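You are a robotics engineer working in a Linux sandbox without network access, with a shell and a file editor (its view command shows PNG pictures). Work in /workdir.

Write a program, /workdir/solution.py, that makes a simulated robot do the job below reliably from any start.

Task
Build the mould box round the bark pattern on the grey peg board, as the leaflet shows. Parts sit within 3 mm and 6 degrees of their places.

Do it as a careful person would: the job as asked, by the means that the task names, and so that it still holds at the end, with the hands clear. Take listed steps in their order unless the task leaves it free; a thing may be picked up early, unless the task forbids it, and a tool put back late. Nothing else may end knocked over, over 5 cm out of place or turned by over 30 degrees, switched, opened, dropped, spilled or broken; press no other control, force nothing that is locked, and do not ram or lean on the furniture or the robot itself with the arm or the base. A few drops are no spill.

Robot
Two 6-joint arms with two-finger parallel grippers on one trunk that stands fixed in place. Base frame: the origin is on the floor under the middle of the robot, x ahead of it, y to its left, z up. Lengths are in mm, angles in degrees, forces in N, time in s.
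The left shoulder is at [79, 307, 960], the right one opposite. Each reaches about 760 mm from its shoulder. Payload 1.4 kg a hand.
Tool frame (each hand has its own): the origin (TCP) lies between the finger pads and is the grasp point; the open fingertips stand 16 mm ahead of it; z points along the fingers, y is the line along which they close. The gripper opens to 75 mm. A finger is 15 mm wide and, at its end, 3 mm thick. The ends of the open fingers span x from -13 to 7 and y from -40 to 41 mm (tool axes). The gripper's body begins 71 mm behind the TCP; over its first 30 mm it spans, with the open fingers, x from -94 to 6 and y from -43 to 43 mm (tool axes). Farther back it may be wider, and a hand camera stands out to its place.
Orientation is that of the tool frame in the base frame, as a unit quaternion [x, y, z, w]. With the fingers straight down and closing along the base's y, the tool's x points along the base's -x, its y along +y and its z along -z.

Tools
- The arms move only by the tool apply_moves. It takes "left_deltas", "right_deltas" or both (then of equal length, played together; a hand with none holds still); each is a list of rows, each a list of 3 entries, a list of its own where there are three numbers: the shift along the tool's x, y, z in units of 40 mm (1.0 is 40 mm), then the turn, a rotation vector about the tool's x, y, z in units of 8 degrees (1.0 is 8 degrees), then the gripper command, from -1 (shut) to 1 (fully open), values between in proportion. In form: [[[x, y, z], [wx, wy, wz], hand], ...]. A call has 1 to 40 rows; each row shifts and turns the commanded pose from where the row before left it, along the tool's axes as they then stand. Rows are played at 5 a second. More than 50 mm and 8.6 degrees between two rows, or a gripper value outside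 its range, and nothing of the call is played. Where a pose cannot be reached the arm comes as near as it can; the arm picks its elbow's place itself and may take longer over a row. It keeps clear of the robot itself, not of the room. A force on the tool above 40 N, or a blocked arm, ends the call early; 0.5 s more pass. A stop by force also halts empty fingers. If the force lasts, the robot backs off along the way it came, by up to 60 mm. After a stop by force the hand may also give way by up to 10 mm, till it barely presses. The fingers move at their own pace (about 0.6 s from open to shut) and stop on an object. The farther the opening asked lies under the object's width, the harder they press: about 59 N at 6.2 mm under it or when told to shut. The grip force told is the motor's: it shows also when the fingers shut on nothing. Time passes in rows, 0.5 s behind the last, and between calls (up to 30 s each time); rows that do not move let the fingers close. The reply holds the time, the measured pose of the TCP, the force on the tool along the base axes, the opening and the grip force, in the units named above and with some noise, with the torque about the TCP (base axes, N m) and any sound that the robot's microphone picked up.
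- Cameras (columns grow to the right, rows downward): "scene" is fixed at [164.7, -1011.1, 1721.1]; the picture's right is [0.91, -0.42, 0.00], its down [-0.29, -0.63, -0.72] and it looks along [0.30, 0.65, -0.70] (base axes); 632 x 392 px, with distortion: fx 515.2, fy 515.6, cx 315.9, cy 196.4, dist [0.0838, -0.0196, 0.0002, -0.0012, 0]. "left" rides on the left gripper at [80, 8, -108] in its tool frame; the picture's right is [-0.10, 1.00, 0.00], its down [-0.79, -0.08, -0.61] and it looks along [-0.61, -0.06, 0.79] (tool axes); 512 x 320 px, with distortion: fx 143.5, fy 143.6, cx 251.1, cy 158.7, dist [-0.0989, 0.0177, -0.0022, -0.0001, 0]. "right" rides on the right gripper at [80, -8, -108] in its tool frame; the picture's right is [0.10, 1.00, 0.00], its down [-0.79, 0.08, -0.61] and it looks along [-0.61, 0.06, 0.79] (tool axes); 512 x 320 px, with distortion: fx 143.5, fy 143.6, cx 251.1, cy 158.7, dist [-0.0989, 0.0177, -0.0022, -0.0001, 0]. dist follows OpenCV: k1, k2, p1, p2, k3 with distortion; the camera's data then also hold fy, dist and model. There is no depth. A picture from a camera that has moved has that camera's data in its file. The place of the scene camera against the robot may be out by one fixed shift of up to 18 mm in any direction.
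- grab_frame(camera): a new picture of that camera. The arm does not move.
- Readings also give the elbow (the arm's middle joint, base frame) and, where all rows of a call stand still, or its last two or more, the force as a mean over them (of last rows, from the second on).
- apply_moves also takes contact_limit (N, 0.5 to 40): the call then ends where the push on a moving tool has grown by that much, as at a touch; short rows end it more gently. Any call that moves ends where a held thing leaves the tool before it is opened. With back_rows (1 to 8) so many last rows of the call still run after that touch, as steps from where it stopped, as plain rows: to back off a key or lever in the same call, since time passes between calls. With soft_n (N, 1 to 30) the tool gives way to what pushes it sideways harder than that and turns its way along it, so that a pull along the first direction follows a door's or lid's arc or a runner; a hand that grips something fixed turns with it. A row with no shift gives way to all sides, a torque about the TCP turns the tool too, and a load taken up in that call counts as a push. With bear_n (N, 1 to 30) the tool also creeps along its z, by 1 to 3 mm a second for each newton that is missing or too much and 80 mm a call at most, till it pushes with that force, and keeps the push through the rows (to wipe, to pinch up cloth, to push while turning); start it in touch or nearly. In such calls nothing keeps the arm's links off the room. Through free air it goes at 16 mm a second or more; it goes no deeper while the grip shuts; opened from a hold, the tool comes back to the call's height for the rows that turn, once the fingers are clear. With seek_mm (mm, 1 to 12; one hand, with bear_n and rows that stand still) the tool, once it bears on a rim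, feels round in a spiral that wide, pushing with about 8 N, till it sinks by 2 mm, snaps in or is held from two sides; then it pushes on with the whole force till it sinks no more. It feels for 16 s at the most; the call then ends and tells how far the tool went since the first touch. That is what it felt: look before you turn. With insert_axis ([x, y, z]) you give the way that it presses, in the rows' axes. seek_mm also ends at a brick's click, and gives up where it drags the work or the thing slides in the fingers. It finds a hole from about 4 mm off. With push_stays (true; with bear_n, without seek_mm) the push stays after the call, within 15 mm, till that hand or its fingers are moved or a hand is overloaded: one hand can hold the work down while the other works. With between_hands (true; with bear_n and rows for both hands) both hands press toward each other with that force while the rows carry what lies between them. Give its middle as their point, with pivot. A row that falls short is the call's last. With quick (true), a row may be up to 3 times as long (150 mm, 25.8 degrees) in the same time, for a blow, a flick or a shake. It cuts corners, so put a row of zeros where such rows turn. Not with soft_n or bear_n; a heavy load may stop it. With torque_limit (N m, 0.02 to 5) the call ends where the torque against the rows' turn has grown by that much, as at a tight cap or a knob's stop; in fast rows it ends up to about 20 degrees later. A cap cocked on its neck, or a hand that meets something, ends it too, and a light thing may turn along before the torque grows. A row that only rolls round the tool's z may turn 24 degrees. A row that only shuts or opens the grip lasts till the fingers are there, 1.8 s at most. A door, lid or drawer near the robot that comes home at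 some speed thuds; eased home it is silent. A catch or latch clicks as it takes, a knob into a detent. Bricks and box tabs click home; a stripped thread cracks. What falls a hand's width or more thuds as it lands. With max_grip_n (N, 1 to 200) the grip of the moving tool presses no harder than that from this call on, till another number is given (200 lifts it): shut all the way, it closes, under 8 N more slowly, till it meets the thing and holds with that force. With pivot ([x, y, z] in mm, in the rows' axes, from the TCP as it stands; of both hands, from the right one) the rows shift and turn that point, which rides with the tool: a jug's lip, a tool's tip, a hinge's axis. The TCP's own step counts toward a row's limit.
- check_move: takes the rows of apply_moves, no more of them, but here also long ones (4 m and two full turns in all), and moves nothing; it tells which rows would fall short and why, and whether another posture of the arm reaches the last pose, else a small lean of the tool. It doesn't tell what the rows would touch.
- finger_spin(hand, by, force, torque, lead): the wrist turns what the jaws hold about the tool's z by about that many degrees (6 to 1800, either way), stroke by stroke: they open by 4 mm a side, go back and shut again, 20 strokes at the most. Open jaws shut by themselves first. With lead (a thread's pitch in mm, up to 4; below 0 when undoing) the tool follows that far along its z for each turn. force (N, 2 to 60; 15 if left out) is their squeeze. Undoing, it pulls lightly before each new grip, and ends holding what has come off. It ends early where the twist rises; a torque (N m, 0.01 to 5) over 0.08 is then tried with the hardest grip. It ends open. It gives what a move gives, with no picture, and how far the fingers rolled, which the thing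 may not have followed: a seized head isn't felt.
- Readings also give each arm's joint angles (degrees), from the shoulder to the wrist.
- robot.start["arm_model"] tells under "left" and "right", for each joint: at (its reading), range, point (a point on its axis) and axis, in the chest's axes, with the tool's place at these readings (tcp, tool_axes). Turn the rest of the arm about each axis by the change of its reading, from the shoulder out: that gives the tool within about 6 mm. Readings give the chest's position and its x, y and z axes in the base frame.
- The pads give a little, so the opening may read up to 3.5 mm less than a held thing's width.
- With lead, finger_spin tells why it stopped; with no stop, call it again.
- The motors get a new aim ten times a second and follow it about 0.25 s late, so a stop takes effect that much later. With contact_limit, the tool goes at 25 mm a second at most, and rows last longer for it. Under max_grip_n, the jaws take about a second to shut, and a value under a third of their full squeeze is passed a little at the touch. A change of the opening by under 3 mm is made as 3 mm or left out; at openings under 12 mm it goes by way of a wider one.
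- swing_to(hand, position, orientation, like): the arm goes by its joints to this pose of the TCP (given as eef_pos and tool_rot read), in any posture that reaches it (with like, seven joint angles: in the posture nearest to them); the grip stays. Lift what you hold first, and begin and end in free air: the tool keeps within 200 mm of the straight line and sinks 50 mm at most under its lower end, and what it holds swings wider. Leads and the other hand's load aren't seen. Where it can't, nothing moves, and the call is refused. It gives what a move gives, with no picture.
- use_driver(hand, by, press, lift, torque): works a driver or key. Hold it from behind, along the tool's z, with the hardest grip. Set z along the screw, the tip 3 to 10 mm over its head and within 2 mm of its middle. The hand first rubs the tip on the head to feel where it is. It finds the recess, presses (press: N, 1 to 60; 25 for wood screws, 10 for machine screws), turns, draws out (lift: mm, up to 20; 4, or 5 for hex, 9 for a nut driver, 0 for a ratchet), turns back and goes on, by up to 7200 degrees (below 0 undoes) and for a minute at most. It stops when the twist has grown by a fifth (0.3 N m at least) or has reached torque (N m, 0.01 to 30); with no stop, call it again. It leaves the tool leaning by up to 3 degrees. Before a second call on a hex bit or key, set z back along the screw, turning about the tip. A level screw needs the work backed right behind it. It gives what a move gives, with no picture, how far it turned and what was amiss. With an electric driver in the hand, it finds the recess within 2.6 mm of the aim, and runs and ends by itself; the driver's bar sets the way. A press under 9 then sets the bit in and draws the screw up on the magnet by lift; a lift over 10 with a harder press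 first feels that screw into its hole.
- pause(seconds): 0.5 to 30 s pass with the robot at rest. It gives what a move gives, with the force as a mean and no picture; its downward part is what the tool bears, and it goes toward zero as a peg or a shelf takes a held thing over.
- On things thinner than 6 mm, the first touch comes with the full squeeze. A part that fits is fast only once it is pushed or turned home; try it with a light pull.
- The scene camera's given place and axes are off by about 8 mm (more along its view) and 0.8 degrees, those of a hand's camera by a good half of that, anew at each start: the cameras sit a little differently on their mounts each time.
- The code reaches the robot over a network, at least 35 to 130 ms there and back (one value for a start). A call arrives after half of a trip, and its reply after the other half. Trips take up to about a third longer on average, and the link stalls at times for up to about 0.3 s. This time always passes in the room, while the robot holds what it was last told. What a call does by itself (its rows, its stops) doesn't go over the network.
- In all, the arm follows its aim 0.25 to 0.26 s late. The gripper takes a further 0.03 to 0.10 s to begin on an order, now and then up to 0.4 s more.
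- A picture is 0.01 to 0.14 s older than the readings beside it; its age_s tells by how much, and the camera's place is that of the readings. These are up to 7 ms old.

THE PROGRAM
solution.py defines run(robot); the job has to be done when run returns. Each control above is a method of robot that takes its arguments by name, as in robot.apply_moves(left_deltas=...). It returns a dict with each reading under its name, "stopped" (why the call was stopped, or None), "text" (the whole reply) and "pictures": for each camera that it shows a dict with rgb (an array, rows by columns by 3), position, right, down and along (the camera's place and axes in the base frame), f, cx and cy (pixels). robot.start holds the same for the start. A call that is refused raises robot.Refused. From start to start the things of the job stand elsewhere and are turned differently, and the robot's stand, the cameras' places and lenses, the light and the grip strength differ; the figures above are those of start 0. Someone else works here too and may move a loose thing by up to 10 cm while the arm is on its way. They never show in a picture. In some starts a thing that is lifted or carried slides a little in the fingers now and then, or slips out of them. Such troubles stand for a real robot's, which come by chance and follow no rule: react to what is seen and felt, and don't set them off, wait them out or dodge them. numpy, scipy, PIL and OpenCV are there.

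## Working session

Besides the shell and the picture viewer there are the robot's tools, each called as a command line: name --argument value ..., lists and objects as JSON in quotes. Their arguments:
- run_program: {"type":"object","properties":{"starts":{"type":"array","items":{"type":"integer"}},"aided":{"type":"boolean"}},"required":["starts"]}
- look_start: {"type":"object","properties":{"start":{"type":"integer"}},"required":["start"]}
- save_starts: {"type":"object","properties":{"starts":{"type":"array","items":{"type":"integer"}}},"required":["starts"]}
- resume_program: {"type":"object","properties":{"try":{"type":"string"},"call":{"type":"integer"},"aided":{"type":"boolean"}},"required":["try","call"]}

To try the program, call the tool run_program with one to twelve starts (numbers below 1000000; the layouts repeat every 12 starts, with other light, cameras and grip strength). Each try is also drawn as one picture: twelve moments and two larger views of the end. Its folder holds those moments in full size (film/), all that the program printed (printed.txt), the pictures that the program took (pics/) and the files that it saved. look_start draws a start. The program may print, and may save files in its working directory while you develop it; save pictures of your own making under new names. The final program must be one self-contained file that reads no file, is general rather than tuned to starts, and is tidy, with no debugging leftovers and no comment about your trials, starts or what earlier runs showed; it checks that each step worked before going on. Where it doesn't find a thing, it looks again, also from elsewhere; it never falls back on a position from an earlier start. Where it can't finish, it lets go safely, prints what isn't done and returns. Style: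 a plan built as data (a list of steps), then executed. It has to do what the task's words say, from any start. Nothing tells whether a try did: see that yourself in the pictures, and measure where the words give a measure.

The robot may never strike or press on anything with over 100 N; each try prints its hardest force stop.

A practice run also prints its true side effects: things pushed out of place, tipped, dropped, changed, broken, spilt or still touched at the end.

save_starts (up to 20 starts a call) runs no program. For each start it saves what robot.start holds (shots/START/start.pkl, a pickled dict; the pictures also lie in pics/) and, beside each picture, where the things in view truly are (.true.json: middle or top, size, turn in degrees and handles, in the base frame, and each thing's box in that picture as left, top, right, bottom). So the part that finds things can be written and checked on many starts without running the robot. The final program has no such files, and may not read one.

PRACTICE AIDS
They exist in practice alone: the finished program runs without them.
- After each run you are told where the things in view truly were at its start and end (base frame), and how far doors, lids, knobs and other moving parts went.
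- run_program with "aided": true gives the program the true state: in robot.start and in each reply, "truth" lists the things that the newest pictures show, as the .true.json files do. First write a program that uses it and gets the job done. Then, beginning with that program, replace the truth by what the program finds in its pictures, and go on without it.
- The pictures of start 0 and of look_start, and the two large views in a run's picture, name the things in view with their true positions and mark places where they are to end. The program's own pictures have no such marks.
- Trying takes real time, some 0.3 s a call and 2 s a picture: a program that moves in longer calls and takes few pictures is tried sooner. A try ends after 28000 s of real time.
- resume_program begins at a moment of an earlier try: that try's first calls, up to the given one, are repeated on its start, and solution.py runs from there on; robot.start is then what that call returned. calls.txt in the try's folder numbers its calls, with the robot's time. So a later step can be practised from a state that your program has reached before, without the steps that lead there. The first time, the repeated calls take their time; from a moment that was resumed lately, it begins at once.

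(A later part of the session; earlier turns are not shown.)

```bash
cd /workdir && cat src/c_vision.py src/d_world.py
```

```text
# --------------------------------------------------------------------------- vision


def sample(image, uv):
    uv = uv.astype(np.float32)
    return cv2.remap(image, uv[..., 0], uv[..., 1], cv2.INTER_CUBIC, borderMode=cv2.BORDER_REPLICATE)


def blur(image, sigma):
    return cv2.GaussianBlur(image, (0, 0), sigma)


class View:
    """One picture of a hand's camera, with its colours measured against the table's."""

    def __init__(self, picture, arm):
        self.lens = {key: picture[key] for key in ("f", "fy", "cx", "cy", "dist")}
        self.rgb = np.asarray(picture["rgb"])
        self.arm, self.joints, self.lag, self.opening = arm, arm.joints, arm.lag, arm.opening
        self.free, self.free_between, self.colour, self.hands, self.tensors = None, None, None, [], {}

    def project(self, points):
        lens = self.lens
        k1, k2, p1, p2, k3 = lens["dist"]
        depth = np.maximum(points[..., 2], 1.0)
        x, y = np.clip(points[..., 0] / depth, -6, 6), np.clip(points[..., 1] / depth, -6, 6)
        r = x * x + y * y
        scale = 1 + r * (k1 + r * (k2 + r * k3))
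        return np.stack([lens["f"] * (x * scale + 2 * p1 * x * y + p2 * (r + 2 * x * x)) + lens["cx"],
                         lens["fy"] * (y * scale + p1 * (r + 2 * y * y) + 2 * p2 * x * y) + lens["cy"]], -1)

    def shows(self, points, mask=None):
        """Pixels of points in the camera's frame, and which of them the hand leaves free."""
        uv = self.project(points)
        mask = self.free if mask is None else mask
        pixel = np.clip(np.rint(uv), 0, [mask.shape[1] - 1, mask.shape[0] - 1]).astype(int)
        return uv, mask[pixel[..., 1], pixel[..., 0]] & (points[..., 2] > 15)

    def mask_hand(self, mount):
        """Marks the pixels that the hand covers, and those of its near finger faces alone."""
        to_camera, half = inv(mount), self.opening / 2
        masks = np.zeros((2,) + self.rgb.shape[:2], np.uint8)
        body = [[7, -half - 24, -58], [7, half + 24, -58], [-10, half + 24, -150], [-10, -half - 24, -150]]
        for side, (inner, outer) in zip((-1, 1), finger_outlines(self.opening)):
            rim = [[7, side * half, -60], [7, side * half, 16]]
            for mask, outlines in zip(masks, ([np.r_[inner[::-1], outer], np.r_[rim, outer]], [np.r_[rim, outer]])):
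                for outline in outlines + [np.array(body)]:
                    dense = np.concatenate([np.linspace(a, b, 4) for a, b in zip(outline, np.roll(outline, -1, 0))])
                    cv2.fillPoly(mask, [np.rint(self.project(apply(to_camera, dense))).astype(np.int32)], 1)
        masks[:, :1] = masks[:, -1:] = masks[:, :, :1] = masks[:, :, -1:] = 1
        self.free, self.free_between = (cv2.dilate(m, np.ones((5, 5), np.uint8)) == 0 for m in masks)

    def balance(self, wood):
        """Channels: lightness, blueness and redness; the table reads about (1, 0, 0)."""
        r, g, b = np.moveaxis(self.rgb.astype(np.float32) / np.float32(wood), -1, 0)
        self.colour = np.dstack([(r + g + b) / 3, b - r, 1.5 * (r + 0.4 * b - 1.4 * g)])

    def edge_map(self, scale):
        """The colour gradient's structure tensor at a scale in pixels."""
        if scale not in self.tensors:
            smooth = blur(self.colour, scale)
            gain = np.hypot(scale, 1.0) * 2.5 / 8
            gx, gy = cv2.Sobel(smooth, -1, 1, 0) * gain, cv2.Sobel(smooth, -1, 0, 1) * gain
            self.tensors[scale] = np.dstack([(gx * gx).sum(-1), (gx * gy).sum(-1), (gy * gy).sum(-1)])
        return self.tensors[scale]


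def hidden(eye, points, boxes, grow):
    """Which points lie behind one of the boxes, seen from the eye."""
    rays = points - eye
    rays = np.where(abs(rays) < 1e-9, 1e-9, rays)
    a, b = (boxes[:, None, 0] - grow - eye) / rays, (boxes[:, None, 1] + grow - eye) / rays
    enter, leave = np.minimum(a, b).max(-1), np.maximum(a, b).min(-1)
    return ((enter < leave) & (enter < 1) & (leave > 0)).any(0)


@dataclass
class Sight:
    """A view, what may stand in its way (poses in its frame, with boxes), and the pixels that count."""
    view: View
    blockers: list
    mask: np.ndarray = None


@dataclass
class EdgePoints:
    edge: np.ndarray
    place: np.ndarray
    uv: np.ndarray
    normal: np.ndarray
    trust: np.ndarray

    def __len__(self):
        return len(self.edge)


def edge_points(sight, shape, T):
    """Points about 2 px apart on the edges that the view shows of a shape at T (camera frame)."""
    view, eye = sight.view, inv(T)[:3, 3]
    toward = unit(eye - (shape.start + shape.end) / 2)
    front, also = (toward * shape.face).sum(1) > 0, (toward * shape.other).sum(1) > 0
    edges = np.nonzero(np.choose(shape.kind, [front | also, front & also, front ^ also, front]))[0]
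    span = shape.end[edges] - shape.start[edges]
    middle = apply(T, shape.start[edges] + span / 2)
    pixels = np.clip(norm(view.project(middle + 0.01 * span @ T[:3, :3].T) - view.project(middle)) * 100, 0.01, 300)
    margin = np.where((shape.kind[edges] == DRAWN) | (norm(span) < 5), 0, 1.0)
    counts = np.rint(np.maximum(pixels - 2 * margin, 0) / 2 + 0.2).astype(int)
    owner = np.repeat(np.arange(len(edges)), counts)
    rank = np.arange(len(owner)) - np.repeat(np.cumsum(counts) - counts, counts)
    part = (margin[owner] + (rank + 0.5) / counts[owner] * (pixels - 2 * margin)[owner]) / pixels[owner]
    places = shape.start[edges][owner] + part[:, None] * span[owner]
    uv, seen = view.shows(apply(T, places), sight.mask)
    seen &= ~hidden(eye, places, shape.boxes, -0.3)
    for place, boxes in sight.blockers:
        relative = inv(place) @ T
        seen &= ~hidden(apply(relative, eye), apply(relative, places), boxes, 0.2)
    edge, places, uv = edges[owner][seen], places[seen], uv[seen]
    along = unit(view.project(apply(T, places + 0.1 * unit(span[owner][seen]))) - uv)
    return EdgePoints(edge, places, uv, np.c_[along[:, 1], -along[:, 0]], shape.trust[edge])


def pixel_jacobian(view, T, places):
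    """How the pixels of places move with a twist of the shape in its own frame."""
    uv = view.project(apply(T, places))
    return np.stack([(view.project(apply(T @ twist(e * 1e-3), places)) - uv) * 1e3 for e in np.eye(6)], -1)


def edge_scores(view, points, shifts, scale):
    """How well the points lie on edges of the picture, for each set of pixel shifts."""
    uv = (points.uv + shifts).astype(np.float32)
    xx, xy, yy = np.moveaxis(cv2.remap(view.edge_map(scale), uv[..., 0], uv[..., 1], cv2.INTER_LINEAR), -1, 0)
    nx, ny = points.normal.T
    across = np.maximum(xx * nx * nx + 2 * xy * nx * ny + yy * ny * ny, 0)
    strength = np.sqrt(across)
    return (strength / (strength + 0.12) * (across / (xx + yy + 1e-5)) ** 2) @ points.trust / points.trust.sum()


def search_pose(sights, shape, poses, spread, rng):
    """The move of a shape, drawn from the spread (a covariance), that suits all views; and how wide the search began."""
    root, total, move, widest = np.linalg.cholesky(spread + 1e-9 * np.eye(6)), np.zeros(6), EYE, 0.0
    for width in (1.5, 0.7, 0.35, 0.17, 0.08):
        draws = np.r_[np.zeros((1, 6)), rng.normal(size=(1200, 6)) * width]
        scores, count, coarsest = 0, 0, 0
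        for sight, T in zip(sights, poses):
            points = edge_points(sight, shape, T @ move)
            if len(points) >= 8:
                J = pixel_jacobian(sight.view, T @ move, points.place) @ root
                blurred = width * np.median(norm(np.einsum("ni,nij->nj", points.normal, J)))
                scale = 0.7 if blurred < 3 else 1.4 if blurred < 7 else 2.8
                shifts = (draws @ J.reshape(-1, 6).T).reshape(len(draws), -1, 2)
                scores += edge_scores(sight.view, points, shifts, scale) * np.sqrt(len(points))
                count, coarsest = count + np.sqrt(len(points)), max(coarsest, blurred)
        widest = max(widest, coarsest)
        if coarsest < 0.5:
            break
        best = draws[np.argmax(scores / count - 0.002 * norm(total + draws) ** 2)]
        move, total = move @ twist(root @ best), total + best
    return move, widest


def edge_offsets(view, points, reach):
    """For each point, the offsets along its normal of the three strongest colour edges."""
    steps = np.arange(-reach - 1, reach + 1.01, 0.5)
    line = points.uv[:, None] + steps[None, :, None] * points.normal[:, None]
    along = points.normal[:, None, ::-1] * [1, -1]
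    profile = sum(sample(view.colour, line + k * along) for k in (-0.8, 0, 0.8)) / 3
    slope = norm(profile[:, 2:] - profile[:, :-2])
    inner = slope[:, 1:-1]
    peaks = np.where((inner >= slope[:, :-2]) & (inner > slope[:, 2:]), inner, 0)
    order, rows = np.argsort(-peaks, 1)[:, :3], np.arange(len(points))[:, None]
    a, b, c = slope[rows, order], slope[rows, order + 1], slope[rows, order + 2]
    offsets = steps[order + 2] + 0.5 * np.clip(0.5 * (a - c) / np.minimum(a - 2 * b + c, -1e-9), -1, 1)
    strength = peaks[rows, order]
    return offsets, np.where(strength > np.maximum(0.4 * strength[:, :1], 0.02), strength, 0)


@dataclass
class Fit:
    """A shape's pose in a camera's frame, with the edges' evidence as a quadratic about it."""
    pose: np.ndarray
    information: np.ndarray
    gradient: np.ndarray
    support: float
    points: EdgePoints
    weights: np.ndarray

    @property
    def merit(self):
        """The share of the edges that the picture bears out, less for only a few."""
        return self.support * len(self.points) / (len(self.points) + 6)


def fit_pose(sight, shape, expected, spread):
    """Fits a shape to the view's edges near its expected pose; None if too little shows."""
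    rng, best = np.random.default_rng(0), None
    for attempt in range(6):
        move, width = search_pose([sight], shape, [expected], spread, rng)
        fit = refine_pose(sight, shape, expected @ move, expected, spread)
        if fit and (best is None or fit.merit > best.merit):
            best = fit
        if width < 4 + 3 * attempt or best and best.merit > 0.68:
            break
    return best


def refine_pose(sight, shape, T, expected, spread):
    view, prior = sight.view, np.linalg.inv(2 * spread + 1e-8 * np.eye(6))
    for reach in (2.5, 1.5, 1.5):
        points = edge_points(sight, shape, T)
        if len(points) < 8:
            return None
        offsets, strength = edge_offsets(view, points, reach)
        J = np.einsum("ni,nij->nj", points.normal, pixel_jacobian(view, T, points.place))
        variance = 0.3 ** 2 + 0.25 ** 2 * np.bincount(points.edge)[points.edge] / 2
        away, step, rows = untwist(inv(expected) @ T), np.zeros(6), np.arange(len(points))
        for limit in (reach, 0.8 * reach, 1.1):
            misses = np.where(strength > 0, (J @ step)[:, None] - offsets, 9)
            nearest = abs(misses).argmin(1)
            errors, found = misses[rows, nearest], strength[rows, nearest]
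            weights = np.maximum(1 - (errors / limit) ** 2, 0) ** 2 * found ** 2 / (found ** 2 + 0.05 ** 2)
            scaled = J * (weights * points.trust / variance)[:, None]
            change = -np.linalg.solve(scaled.T @ J + prior, scaled.T @ errors + prior @ (away + step))
            step, errors = step + change, errors + J @ change
        T = T @ twist(step)
    return Fit(T, scaled.T @ J, scaled.T @ errors, weights @ points.trust / points.trust.sum(), points, weights)


# ---------------------------------------------------------------------- world model

TABLE_HEIGHT = 740.0
# How far a joint's command leads before the joint overcomes its friction.
PLAY = np.array([0.28, 0.8, 0.6, 0.48, 0.46, 0.4])
# An arm's true joint angles differ from the readings by: a fixed offset, sag under gravity, backlash against
# the motion, backlash with gravity, a share of the angle itself, flex under a push, and a rest that changes
# with the posture.
ERROR_MEAN = np.array([[0.08, 0.82, -0.66, -0.41, 0.2, 0.5], [0, -0.01, 0.09, 0.27, 0.04, 0],
                       [-0.16, -0.04, -0.01, -0.02, -0.07, -0.04], [0, 0, 0, 0.08, 0.05, 0.18],
                       [0, 0.58, 0.27, 0.11, -0.19, 0], [-0.06, -0.1, -0.07, -0.06, -0.06, -0.04], [0, 0, 0, 0, 0, 0]])
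ERROR_SPREAD = np.array([[0.6, 0.3, 0.4, 2.4, 1.9, 2.3], [0, 0.015, 0.025, 0.06, 0.1, 0],
                         [0.02, 0.02, 0.01, 0.01, 0.02, 0.02], [0, 0, 0, 0.04, 0.03, 0.05],
                         [0.1, 0.15, 0.15, 0.15, 0.15, 0.05], [0.04, 0.04, 0.03, 0.03, 0.04, 0.03],
                         [0.08, 0.07, 0.06, 0.09, 0.1, 0.09]])
JITTER = np.array([0.06, 0.03, 0.03, 0.05, 0.04, 0.04])
# Its shoulder is a little off and tilted, and this largely cancels the joints' errors at the fingertips.
BASE_MEAN, BASE_SPREAD = [-2.3, 0, 0, 0, -0.8, 0], [11, 4, 0.7, 0.1, 0.12, 0.05]
USUAL_JOINTS, TIP_SPREAD = np.array([0.0, 35, 80, 55, 0, 0]), 6.0
MOUNT_SPREAD = [3.5, 4, 6, 0.4, 0.4, 0.4]
FIT_FLOOR = np.diag(np.square([0.15, 0.15, 0.15, 0.05, 0.05, 0.05]))


@dataclass(eq=False)
class Thing:
    """A part or fixture; its pose is kept against its parent: a thing, an arm, or None for the table.

    seat: the pose that it is known to sit in.  misses: the last views in a row that failed to show it.
    votes: the evidence for each of its twins; None until it is first found.
    """
    kind: str
    slot: slice
    local: np.ndarray = None
    parent: object = None
    seat: np.ndarray = None
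    lost: bool = True
    misses: int = 0
    votes: np.ndarray = None

    @property
    def shape(self):
        return SHAPES[self.kind]

    @property
    def held(self):
        return isinstance(self.parent, Arm)

    def edge_on(self, view):
        """Whether the view's own hand holds it by its faces, so that the view cannot show it slide."""
        return self.parent is view.arm and "wall" in self.kind and view.opening < 20

    @property
    def stands(self):
        return not self.lost and not self.held and (self.parent is None or self.parent.stands)


class World:
    """A Kalman filter over the table's height, the arms' errors and the things' poses."""

    def __init__(self):
        self.state, self.cover = np.zeros(0), np.zeros((0, 0))
        self.table_slot = self.allot([0], [4])
        self.arm_slot = {hand: self.allot(ERROR_MEAN.ravel(), ERROR_SPREAD.ravel()) for hand in SIDE}
        self.base_slot = {hand: self.allot(BASE_MEAN, BASE_SPREAD) for hand in SIDE}
        self.mount_slot = {hand: self.allot(np.zeros(6), MOUNT_SPREAD) for hand in SIDE}
        self.last_joints = {hand: np.zeros(6) for hand in SIDE}
        self.things = []
        for hand in SIDE:
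            T, J = self.locate_tool(hand, USUAL_JOINTS, np.zeros(6))
            H = (adjoint(inv(T)) @ J)[:3]
            self.cover -= self.cover @ H.T @ np.linalg.solve(H @ self.cover @ H.T + TIP_SPREAD ** 2 * np.eye(3), H @ self.cover)

    def allot(self, mean, spread):
        size = len(self.state)
        self.state = np.r_[self.state, mean]
        self.cover = np.pad(self.cover, (0, len(mean)))
        self.cover[size:, size:] = np.diag(np.square(spread))
        return slice(size, len(self.state))

    def add(self, kind):
        self.things.append(Thing(kind, self.allot(np.zeros(6), np.zeros(6)), EYE))

    def put(self, thing, T, spread, parent=None):
        """Starts a thing afresh at T; spread is six deviations in its own frame, or a covariance."""
        thing.parent, thing.local = parent, inv(self.locate(parent)[0]) @ T
        thing.seat, thing.lost, thing.misses = None, False, 0
        self.state[thing.slot] = self.cover[thing.slot] = self.cover[:, thing.slot] = 0
        self.loosen(thing, spread)

    def loosen(self, thing, spread):
        spread = np.asarray(spread, float)
        self.cover[thing.slot, thing.slot] += spread if spread.ndim == 2 else np.diag(spread ** 2)

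    def riders(self, thing):
        """Everything that sits on a thing, or on something that does."""
        return [item for rider in self.things if rider.parent is thing for item in [rider] + self.riders(rider)]

    def assembly(self, thing):
        """A thing with all that is seated on it, and their joint shape."""
        group = [thing] + [rider for rider in self.riders(thing) if rider.seat is not None]
        return group, joined([(item.shape, self.relative(item, thing)[0]) for item in group]) if group[1:] else thing.shape

    def of_kind(self, *kinds):
        return [thing for thing in self.things if thing.kind in kinds]

    @property
    def table(self):
        return TABLE_HEIGHT + self.state[self.table_slot][0]

    def mount(self, hand):
        return camera_mount(hand) @ twist(self.state[self.mount_slot[hand]])

    def base(self, hand):
        """Takes poses of the arm as it is built to where they truly are."""
        return pose(shoulder(hand)) @ twist(self.state[self.base_slot[hand]]) @ pose(-shoulder(hand))

    def offsets(self, hand):
        return self.state[self.arm_slot[hand]][:6]

    def joint_errors(self, hand, joints, lag):
        """True joint angles less the readings, and the factors of the error terms in them."""
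        torque = gravity_torques(*joint_frames(hand, joints))
        factors = np.array([np.ones(6), torque, np.tanh(lag / 0.15), np.tanh(torque / 0.05),
                            np.sin((joints - USUAL_JOINTS) * DEG), lag - np.clip(lag, -PLAY, PLAY), np.ones(6)])
        return (factors * self.state[self.arm_slot[hand]].reshape(-1, 6)).sum(0), factors

    def locate_tool(self, hand, joints, lag):
        errors, factors = self.joint_errors(hand, joints, lag)
        points, axes, T = joint_frames(hand, joints + errors)
        screws = adjoint(self.base(hand)) @ np.c_[np.cross(points, axes) * DEG, axes].T
        J = np.zeros((6, len(self.state)))
        J[:, self.arm_slot[hand]] = np.tile(screws, len(factors)) * factors.ravel()
        J[:, self.base_slot[hand]] = adjoint(self.base(hand) @ pose(shoulder(hand)))
        return self.base(hand) @ T, J

    def locate(self, item):
        """The pose of the table, a thing, a hand or a view's camera, and its Jacobian by the state."""
        if item is None:
            J = np.zeros((6, len(self.state)))
            J[2, self.table_slot] = 1
            return pose(self.table * UP), J
        if isinstance(item, Thing):
            T, J = self.locate(item.parent)
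            T = T @ item.local @ twist(self.state[item.slot])
            J[:, item.slot] += adjoint(T)
        elif isinstance(item, View):
            hand = item.arm.hand
            T, J = self.locate_tool(hand, item.joints, item.lag)
            T = T @ self.mount(hand)
            J[:, self.mount_slot[hand]] += adjoint(T)
        else:
            T, J = self.locate_tool(item.hand, item.joints, item.lag)
        return T, J

    def pose(self, item):
        return self.locate(item)[0]

    def relative(self, item, frame):
        """The item's pose in the frame, and the Jacobian of its twist in its own axes."""
        (A, JA), (B, JB) = self.locate(item), self.locate(frame)
        return inv(B) @ A, adjoint(inv(A)) @ (JA - JB)

    def spread(self, item, frame):
        J = self.relative(item, frame)[1]
        return J @ self.cover @ J.T

    def begin(self, view):
        """Lets the posture's share of the arm's error change before a new picture is used."""
        hand = view.arm.hand
        rest = slice(self.arm_slot[hand].stop - 6, self.arm_slot[hand].stop)
        kept = np.exp(-norm(view.joints - self.last_joints[hand]) / 60)
        kept = np.minimum(kept, np.sqrt(1 - (JITTER / ERROR_SPREAD[-1]) ** 2))
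        self.last_joints[hand] = view.joints
        self.state[rest] *= kept
        self.cover[rest] *= kept[:, None]
        self.cover[:, rest] *= kept
        self.cover[rest, rest] += np.diag((1 - kept ** 2) * ERROR_SPREAD[-1] ** 2)

    def blockers(self, view, but):
        to_camera = inv(self.pose(view))
        return view.hands + [(to_camera @ self.pose(thing), thing.shape.boxes) for thing in self.things
                             if thing not in but and (thing.stands or thing.held)]

    def absorb(self, item, view, fit, doubt=0.0):
        """Updates the state with a fit of the item, unless the fit is too surprising; doubt is a covariance."""
        soften = np.linalg.inv(np.eye(6) + fit.information @ (FIT_FLOOR + doubt))
        return self.update(item, view, fit.pose, soften @ fit.information, soften @ fit.gradient, 30)

    def fasten(self, thing, seat, play):
        """Notes that a thing sits in a seat of its parent, with this much play."""
        thing.seat = seat
        self.update(thing, thing.parent, seat, np.diag(1 / np.square(play)), np.zeros(6), np.inf)

    def update(self, item, frame, measured, information, gradient, gate):
        values, vectors = np.linalg.eigh((information + information.T) / 2)
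        roots, rows = np.sqrt(values[values > 1e-5]), vectors[:, values > 1e-5].T
        before = self.state.copy()
        for _ in range(3):
            T, J = self.relative(item, frame)
            residual = roots * (rows @ untwist(inv(measured) @ T)) + rows @ gradient / roots
            H = roots[:, None] * (rows @ J)
            innovation = H @ (self.state - before) - residual
            weight = np.linalg.inv(H @ self.cover @ H.T + np.eye(len(roots)))
            gain = self.cover @ H.T @ weight
            self.state = before + gain @ innovation
        if innovation @ weight @ innovation > gate:
            self.state = before
            return False
        self.cover -= gain @ H @ self.cover
        self.cover = (self.cover + self.cover.T) / 2
        for thing in self.things:
            thing.local = thing.local @ twist(self.state[thing.slot])
            self.state[thing.slot] = 0
        return True
```

```bash
cd /workdir && cat src/e_arm.py src/f_eyes.py
```

```text
# ------------------------------------------------------------------------------ arms

FULL_OPENING = 75.0
# The hand's corners and its camera, the room they need, and the front and top of the robot's trunk.
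BULGES = np.array([[-94, -48, -71], [-94, 48, -71], [6, -48, -71], [6, 48, -71], [80, 0, -108]], float)
BULGE_ROOM, TRUNK_FRONT, TRUNK_TOP = np.array([15, 15, 15, 15, 32]), 168, 854


def grip_for(opening):
    return float(np.clip(2 * opening / FULL_OPENING - 1, -1, 1))


class Arm:
    """Moves the true tool, making up for the arm's errors and for the friction in its joints."""

    def __init__(self, robot, world, hand):
        self.robot, self.world, self.hand = robot, world, hand
        self.play, self.grip, self.load = np.array([PLAY, PLAY]), 1.0, None
        self.adrift, self.setbacks = False, []
        self.read(robot.start)
        self.command = self.joints

    def read(self, reply):
        hand, mirror = self.hand, -SIDE[self.hand]
        self.angles = a = list(reply[hand + "_joint angles"])
        direct = np.array([mirror * a[0], a[1], a[3], a[4], mirror * (a[5] - 90), mirror * a[6]])
        tool = pose(reply[hand + "_eef_pos"], Rotation.from_quat(reply[hand + "_tool_rot"]).as_matrix())
        self.joints = direct + np.clip((inverse(hand, tool)[0] - direct) / 2, -0.05, 0.05)
        self.opening = reply[hand + "_gripper_width"]

    @property
    def lag(self):
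        return self.command - self.joints

    @property
    def strained(self):
        """Whether something holds the arm back."""
        return (abs(self.lag) - PLAY).max() > 2

    @property
    def true_joints(self):
        return self.joints + self.world.joint_errors(self.hand, self.joints, self.lag)[0]

    @property
    def tool(self):
        return self.tool_at(self.true_joints)

    def tool_at(self, joints):
        return self.world.base(self.hand) @ forward(self.hand, joints)

    def joints_for(self, tools):
        return inverse(self.hand, inv(self.world.base(self.hand)) @ tools)[0]

    def margin(self, tools):
        """How far poses lie inside the arm's range, in mm of reach or degrees of a joint."""
        q, spare = inverse(self.hand, inv(self.world.base(self.hand)) @ tools)
        offsets = self.world.offsets(self.hand)
        room = np.minimum(q - JOINT_LOW - np.maximum(offsets, 0), JOINT_HIGH + np.minimum(offsets, 0) - q)
        bulges = tools[..., :3, :3] @ BULGES.T + tools[..., :3, 3:]
        clear = np.maximum(bulges[..., 0, :] - TRUNK_FRONT, bulges[..., 2, :] - TRUNK_TOP) - BULGE_ROOM
        return np.minimum(np.minimum(spare, clear.min(-1)), np.delete(room, 2, -1).min(-1))

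    def setbacks_near(self, tools):
        """How often something went wrong with the tool about in these poses."""
        return sum((norm(tools[..., :3, 3] - T[:3, 3]) < 60) & ((tools[..., :3, :3] * T[:3, :3]).sum((-1, -2)) > 2.95)
                   for T in self.setbacks)

    def eased(self, T):
        """T, or the pose nearest to it that the arm reaches by leaning the tool outward."""
        across = np.cross(unit((T[:3, 3] - shoulder(self.hand)) * [1, 1, 0]), UP)
        for lean in range(0, 40, 2):
            tilted = pose(T[:3, 3], Rotation.from_rotvec(across * lean * DEG).as_matrix() @ T[:3, :3])
            if self.margin(tilted) > 3:
                return tilted
        raise Failure(f"the {self.hand} arm cannot get there")

    def send(self, commands, rest=0):
        """Plays commanded joint angles as rows, and then some rows that stand still."""
        rows, last, before = [], self.command, forward(self.hand, self.command)
        for command in commands:
            command = np.clip(command, JOINT_LOW - 2, JOINT_HIGH + 2)
            step = untwist(inv(before) @ forward(self.hand, command))
            count = int(max(norm(step[:3]) / 45, norm(step[3:]) / 8)) + 1
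            for q in np.linspace(last, command, count + 1)[1:]:
                after = forward(self.hand, q)
                step, before = untwist(inv(before) @ after), after
                rows.append((q, [list(step[:3] / 40), list(step[3:] / 8), self.grip]))
            last = command
        rows += [(last, [[0, 0, 0], [0, 0, 0], self.grip])] * rest
        for first in range(0, len(rows), 40):
            batch = rows[first:first + 40]
            reply = self.robot.apply_moves(**{self.hand + "_deltas": [row for _, row in batch]})
            self.read(reply)
            self.command = batch[-1][0]
            if reply["stopped"] or "would meet the robot" in reply["text"]:
                self.command, self.adrift = self.joints, True
                self.setbacks.append(self.tool)
                raise Failure(f"the {self.hand} arm {reply['stopped'] or 'came too near the robot itself'}")

    def follow(self, path, learn=True, rest=0):
        """Takes the true joints along a path; a joint that turns back first crosses its play."""
        start, now, lag, commands = self.joints, self.true_joints, self.lag, []
        for goal in path:
            way = np.sign(goal - now) * (abs(goal - now) > 0.05)
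            play = np.where(way > 0, self.play[1], self.play[0])
            lag = np.where(way != 0, way * np.maximum(way * lag, 0.9 * play), lag)
            now = np.where(way != 0, goal, now)
            commands.append(now - self.world.joint_errors(self.hand, now, lag)[0] + lag)
        self.send(commands, rest)
        turned = (self.joints - start) * np.sign(self.lag) > 0.08
        for j in np.nonzero(turned & learn)[0]:
            side = int(self.lag[j] > 0)
            self.play[side, j] += 0.6 * (np.clip(abs(self.lag[j]), 0.3 * PLAY[j], 2.2 * PLAY[j]) - self.play[side, j])

    def line(self, goal, step=20.0, learn=True):
        """Moves the tool in a straight line."""
        start = self.tool
        change = untwist(inv(start) @ goal)
        count = int(max(norm(change[:3]) / step, norm(change[3:]) / 5)) + 1
        path = np.array([between(start, goal, k / count) for k in range(1, count + 1)])
        if self.margin(goal) < 0:
            raise Failure(f"the {self.hand} arm cannot reach that far")
        self.follow(self.joints_for(path), learn)

    def settle(self, goal, point=(0, 0, 0), within=0.45, upward=0.25):
        """Trims the joints until a point of the tool stands over its place; last with the wrist alone."""
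        goal = inv(self.world.base(self.hand)) @ goal
        for attempt in range(12):
            points, axes, tool = joint_frames(self.hand, self.true_joints)
            place = apply(tool, point)
            miss = np.r_[apply(goal, point) - place, untwist(pose(turn=goal[:3, :3] @ tool[:3, :3].T))[3:]]
            weights = np.array([1, 1, upward, 0.7, 0.7, 1.2])
            allowed = within + 0.06 * attempt
            if norm(miss[:2]) < allowed and norm((miss * weights)[2:]) < 0.45 + allowed or self.strained:
                return
            J = np.c_[np.cross(axes, place - points) * DEG, axes].T * weights[:, None]
            for used in ([3, 4, 5], [0, 3, 4, 5], [1, 3, 4, 5], [0, 1, 3, 4, 5], list(range(6))):
                change = np.zeros(6)
                change[used] = np.linalg.lstsq(J[:, used], miss * weights, rcond=None)[0]
                if norm(J @ change - miss * weights) < 0.3 + 0.05 * attempt:
                    break
            self.follow([self.true_joints + change], rest=1)

    def swing(self, goal, lowest=lambda tool: np.inf):
        """Moves by the joints, lifted wherever lowest(tool), the room under the hand, is negative."""
        start, end = self.true_joints, self.joints_for(goal)
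        count = int(max(norm(goal[:3, 3] - self.tool[:3, 3]) / 36, abs(end - start).max() / 7)) + 1
        path = np.linspace(start, end, count + 1)[1:]
        for q in path[:-1]:
            tool = self.tool_at(q)
            lifted = raised(tool, max(0, -lowest(tool)))
            if self.margin(lifted) > 0:
                q[:] = self.joints_for(lifted)
        self.follow(path, learn=False)
        self.anchor()

    def anchor(self):
        """Gives the command anew as an absolute pose, since rows only add to it."""
        T = forward(self.hand, self.command)
        try:
            self.read(self.robot.swing_to(hand=self.hand, position=list(T[:3, 3]), like=self.angles,
                                          orientation=list(Rotation.from_matrix(T[:3, :3]).as_quat())))
            self.adrift = False
        except self.robot.Refused:
            pass

    def relax(self):
        """Takes the strain out of the joints."""
        self.send([self.joints])

    def open_to(self, opening):
        self.grip = grip_for(opening)
        self.send([], rest=3)


# ------------------------------------------------------------------ following things

FAINT_FIT, GOOD_FIT, SURE_FIT = 0.36, 0.52, 0.58
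SLACKS = 3, 8, 18
PADS = np.array([[x, 0, z] for x, z in ((0, 0), (0, 8), (0, 14), (-12, 4), (6, 4))], float)
OWN_VIEW_DOUBT = np.diag(np.square([0.7, 0, 0.7, 0, 1.5, 0]))
TWIN_SPREAD = np.diag(np.square([0.2, 0.2, 0.2, 0.2, 0.2, 0.2]))
TABLE_GRID = np.stack(np.meshgrid(np.arange(370, 700, 9.0), np.arange(-480, 250, 9.0), [0.0]), -1).reshape(-1, 3)


def on_table(shift, turn):
    """A covariance, in the table's axes, for something that slides and turns on it."""
    return np.diag(np.square([shift, shift, 0.05, 0.03, 0.03, turn]))


def in_hand(shift, turn):
    """A covariance, in the tool's axes, for something that slides and turns between the pads."""
    return np.diag(np.square([shift, 0.1, shift, 0.15, turn, 0.15]))


def seen_from(T, covariance):
    """A covariance given in some frame, in the frame T within it."""
    A = adjoint(inv(T))
    return A @ covariance @ A.T


def evidence(fits):
    return sum((fit.support - FAINT_FIT) * len(fit.points) ** 0.5 for fit in fits.values())


class Eyes:
    """Takes pictures and keeps the world model in step with them."""

    def __init__(self, robot, world, arms):
        self.robot, self.world, self.arms = robot, world, arms
        self.views, self.wood, self.finger_fits = [], {}, dict.fromkeys(SIDE, 0)

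    def photograph(self, arms):
        """A view from each of these hands; the arms creep, so their readings are taken afresh."""
        reply = self.robot.pause(seconds=0.5)
        for arm in self.arms:
            arm.read(reply)
        views = [View(self.robot.grab_frame(camera=arm.hand)["pictures"][arm.hand], arm) for arm in arms]
        for view in self.views:
            view.tensors.clear()
        for view in views:
            self.prepare(view)
        self.views = self.views[:14] + self.views[14:][-30:] + views
        return views

    def prepare(self, view):
        """Masks the hands and balances the colours; the first views of the fingers also fix the camera's mount."""
        world, arm = self.world, view.arm
        world.begin(view)
        view.mask_hand(world.mount(arm.hand))
        view.balance(self.table_colour(view))
        view.hands = [(world.relative(other, view)[0], hand_boxes(other.opening)) for other in self.arms if other is not arm]
        if self.finger_fits[arm.hand] < 12 and arm.load is None and arm.opening > 25:
            fit = fit_pose(Sight(view, [], np.ones_like(view.free)), fingers_shape(arm.opening),
                           world.relative(arm, view)[0], world.spread(arm, view))
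            if fit and fit.support > SURE_FIT and world.absorb(arm, view, fit):
                self.finger_fits[arm.hand] += 1
                view.mask_hand(world.mount(arm.hand))

    def table_colour(self, view):
        uv, seen = view.shows(apply(self.world.relative(None, view)[0], TABLE_GRID))
        colours = view.rgb[uv[seen, 1].astype(int), uv[seen, 0].astype(int)].astype(float)
        r, g, b = colours.T
        colours = colours[(r > 1.05 * g) & (g > 1.12 * b) & (g > 0.74 * r)]
        if len(colours) > 100:
            light = colours.sum(1)
            self.wood[view.arm.hand] = np.median(colours[light >= np.percentile(light, 40)], 0)
        return self.wood.get(view.arm.hand, np.percentile(view.rgb.reshape(-1, 3), 80, axis=0))

    def slack(self, thing, amount):
        """How a thing may have moved unseen, as a covariance in its own axes."""
        if thing.held:
            return seen_from(thing.local, in_hand(amount, min(amount, 12)))
        size = norm(thing.shape.high[:2] - thing.shape.low[:2])
        return seen_from(pose(turn=self.world.pose(thing)[:3, :3]), on_table(amount, min(amount, 12) * min(1.2, 70 / size)))

    def sight(self, view, group):
        return Sight(view, self.world.blockers(view, group), view.free_between if view.arm.load in group else None)

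    def fits(self, views, thing, move=EYE, slack=0.0):
        """Fits of a thing after a move, in the views that show enough of it; with slack, of all that is seated on it too."""
        world = self.world
        group, shape = world.assembly(thing) if slack else ([thing], thing.shape)
        fits = {view: fit_pose(self.sight(view, group), shape, world.relative(thing, view)[0] @ move,
                               world.spread(thing, view) + self.slack(thing, min(slack, 1.5))) for view in views}
        return {view: fit for view, fit in fits.items() if fit and len(fit.points) >= 25}

    def search(self, views, thing, slack):
        """Accounts (worth, slack, fits) of how a thing has moved unseen; in the fingers it mostly sinks."""
        world, rng, accounts = self.world, np.random.default_rng(0), []
        group, shape = world.assembly(thing)
        sunk = pose(-slack * world.pose(thing)[2, :3] * (thing.held and slack > 5))
        sights, poses = [self.sight(view, group) for view in views], [world.relative(thing, view)[0] @ sunk for view in views]
        spread = self.slack(thing, slack) + world.spread(thing, views[0])
        for _ in range(1 + slack // 5):
            move = search_pose(sights, shape, poses, spread, rng)[0]
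            surprise = untwist(move) @ np.linalg.solve(spread, untwist(move))
            pinched = not thing.held or distance(PADS, thing.local @ sunk @ move, shape.boxes).min() < 3
            fits = self.fits(views, thing, sunk @ move, slack) if surprise < 14 and pinched else {}
            if any(fit.support > GOOD_FIT and not thing.edge_on(view) for view, fit in fits.items()):
                accounts.append((evidence(fits) - 0.1 * surprise - 0.02 * slack, slack, fits))
        return accounts

    def accept(self, thing, fits, slack=0.0):
        """Updates the world with the fits that are good enough; the holder's own view comes last and counts less."""
        world, before, telling = self.world, self.world.cover.copy(), {}
        world.loosen(thing, self.slack(thing, slack))
        for view, fit in sorted(fits.items(), key=lambda item: (item[0].arm is thing.parent, -item[1].support)):
            doubt = seen_from(thing.local, OWN_VIEW_DOUBT) * (view.arm is thing.parent)
            if not thing.edge_on(view):
                if fit.support > FAINT_FIT and world.absorb(thing, view, fit, doubt):
                    telling[view] = fit
            elif fit.support > GOOD_FIT and (telling or not slack):
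                world.absorb(thing, view, fit, doubt)
        if slack and not telling:
            world.cover = before
        if telling and thing.seat is None and len(twins(thing.kind)) > 1:
            self.vote(thing, telling)
        return bool(telling)

    def vote(self, thing, fits):
        """Weighs a thing against its twins, and takes it for one of them once the views clearly say so."""
        world, poses = self.world, twins(thing.kind)
        for view, fit in fits.items():
            sight = self.sight(view, [thing])
            others = [refine_pose(sight, thing.shape, fit.pose @ twin, fit.pose @ twin, TWIN_SPREAD) for twin in poses]
            if all(others):
                lead = np.array([other.support - others[0].support for other in others])
                thing.votes = np.maximum(thing.votes + lead * len(fit.points) ** 0.5, -4)
        if thing.votes.max() > 1:
            twin = poses[thing.votes.argmax()]
            spread = seen_from(twin, world.spread(thing, thing.parent) + self.slack(thing, 1))
            world.put(thing, world.pose(thing) @ twin, spread, thing.parent)
            thing.votes = np.zeros(len(poses))

    def track(self, views, thing, slacks=()):
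        """True if the thing is seen about where it should be, False if not, None if the views cannot tell."""
        shape = thing.shape
        views = [view for view in views
                 if norm(apply(self.world.relative(thing, view)[0], shape.middle)) < 400 + norm(shape.middle - shape.low)]
        first = self.fits(views, thing)
        telling = [fit for view, fit in first.items() if not thing.edge_on(view)]
        if not telling:
            self.accept(thing, first)
            return None
        plain = all(fit.support > GOOD_FIT for fit in telling)
        watched = thing.held and any(view.arm is not thing.parent for view in first)
        seen = plain and not watched and self.accept(thing, first)
        if not seen:
            accounts = [(max(evidence(first), 0) + 0.9, 0, first)]
            accounts += [account for slack in slacks[:2 if plain else 3] for account in self.search(views, thing, slack)]
            seen = any(self.accept(thing, fits, slack) for _, slack, fits in sorted(accounts, key=lambda item: -item[0]))
        thing.misses = 0 if seen else thing.misses + any(len(fit.points) >= 60 for fit in telling)
        return seen

    def look(self, arms, *focus):
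        """Takes pictures and tells of each thing whether it shows; those in focus are also sought near by."""
        views, seen = self.photograph(arms), {}
        for thing in sorted(self.world.things, key=lambda thing: (thing.parent is not None, -norm(thing.shape.high - thing.shape.low))):
            if thing.stands or thing.held:
                seen[thing] = self.track(views, thing, SLACKS if thing in focus else ())
                thing.lost = thing.misses >= 3 and thing.seat is None and not thing.held
        return seen

    def bare(self, points):
        """Where the pictures show the bare table."""
        wood, shown = np.zeros(len(points)), np.zeros(len(points))
        for view in self.views:
            camera = self.world.pose(view)
            local = apply(inv(camera), points)
            uv, seen = view.shows(local)
            seen &= norm(local) < 2 * (camera[2, 3] - self.world.table)
            light, blue, red = sample(view.colour, uv[None])[0].T
            wood += seen & (light > 0.62) & (abs(blue) < 0.1) & (abs(red) < 0.07)
            shown += seen
        return (wood >= 2) & (wood > 0.3 * shown)
```

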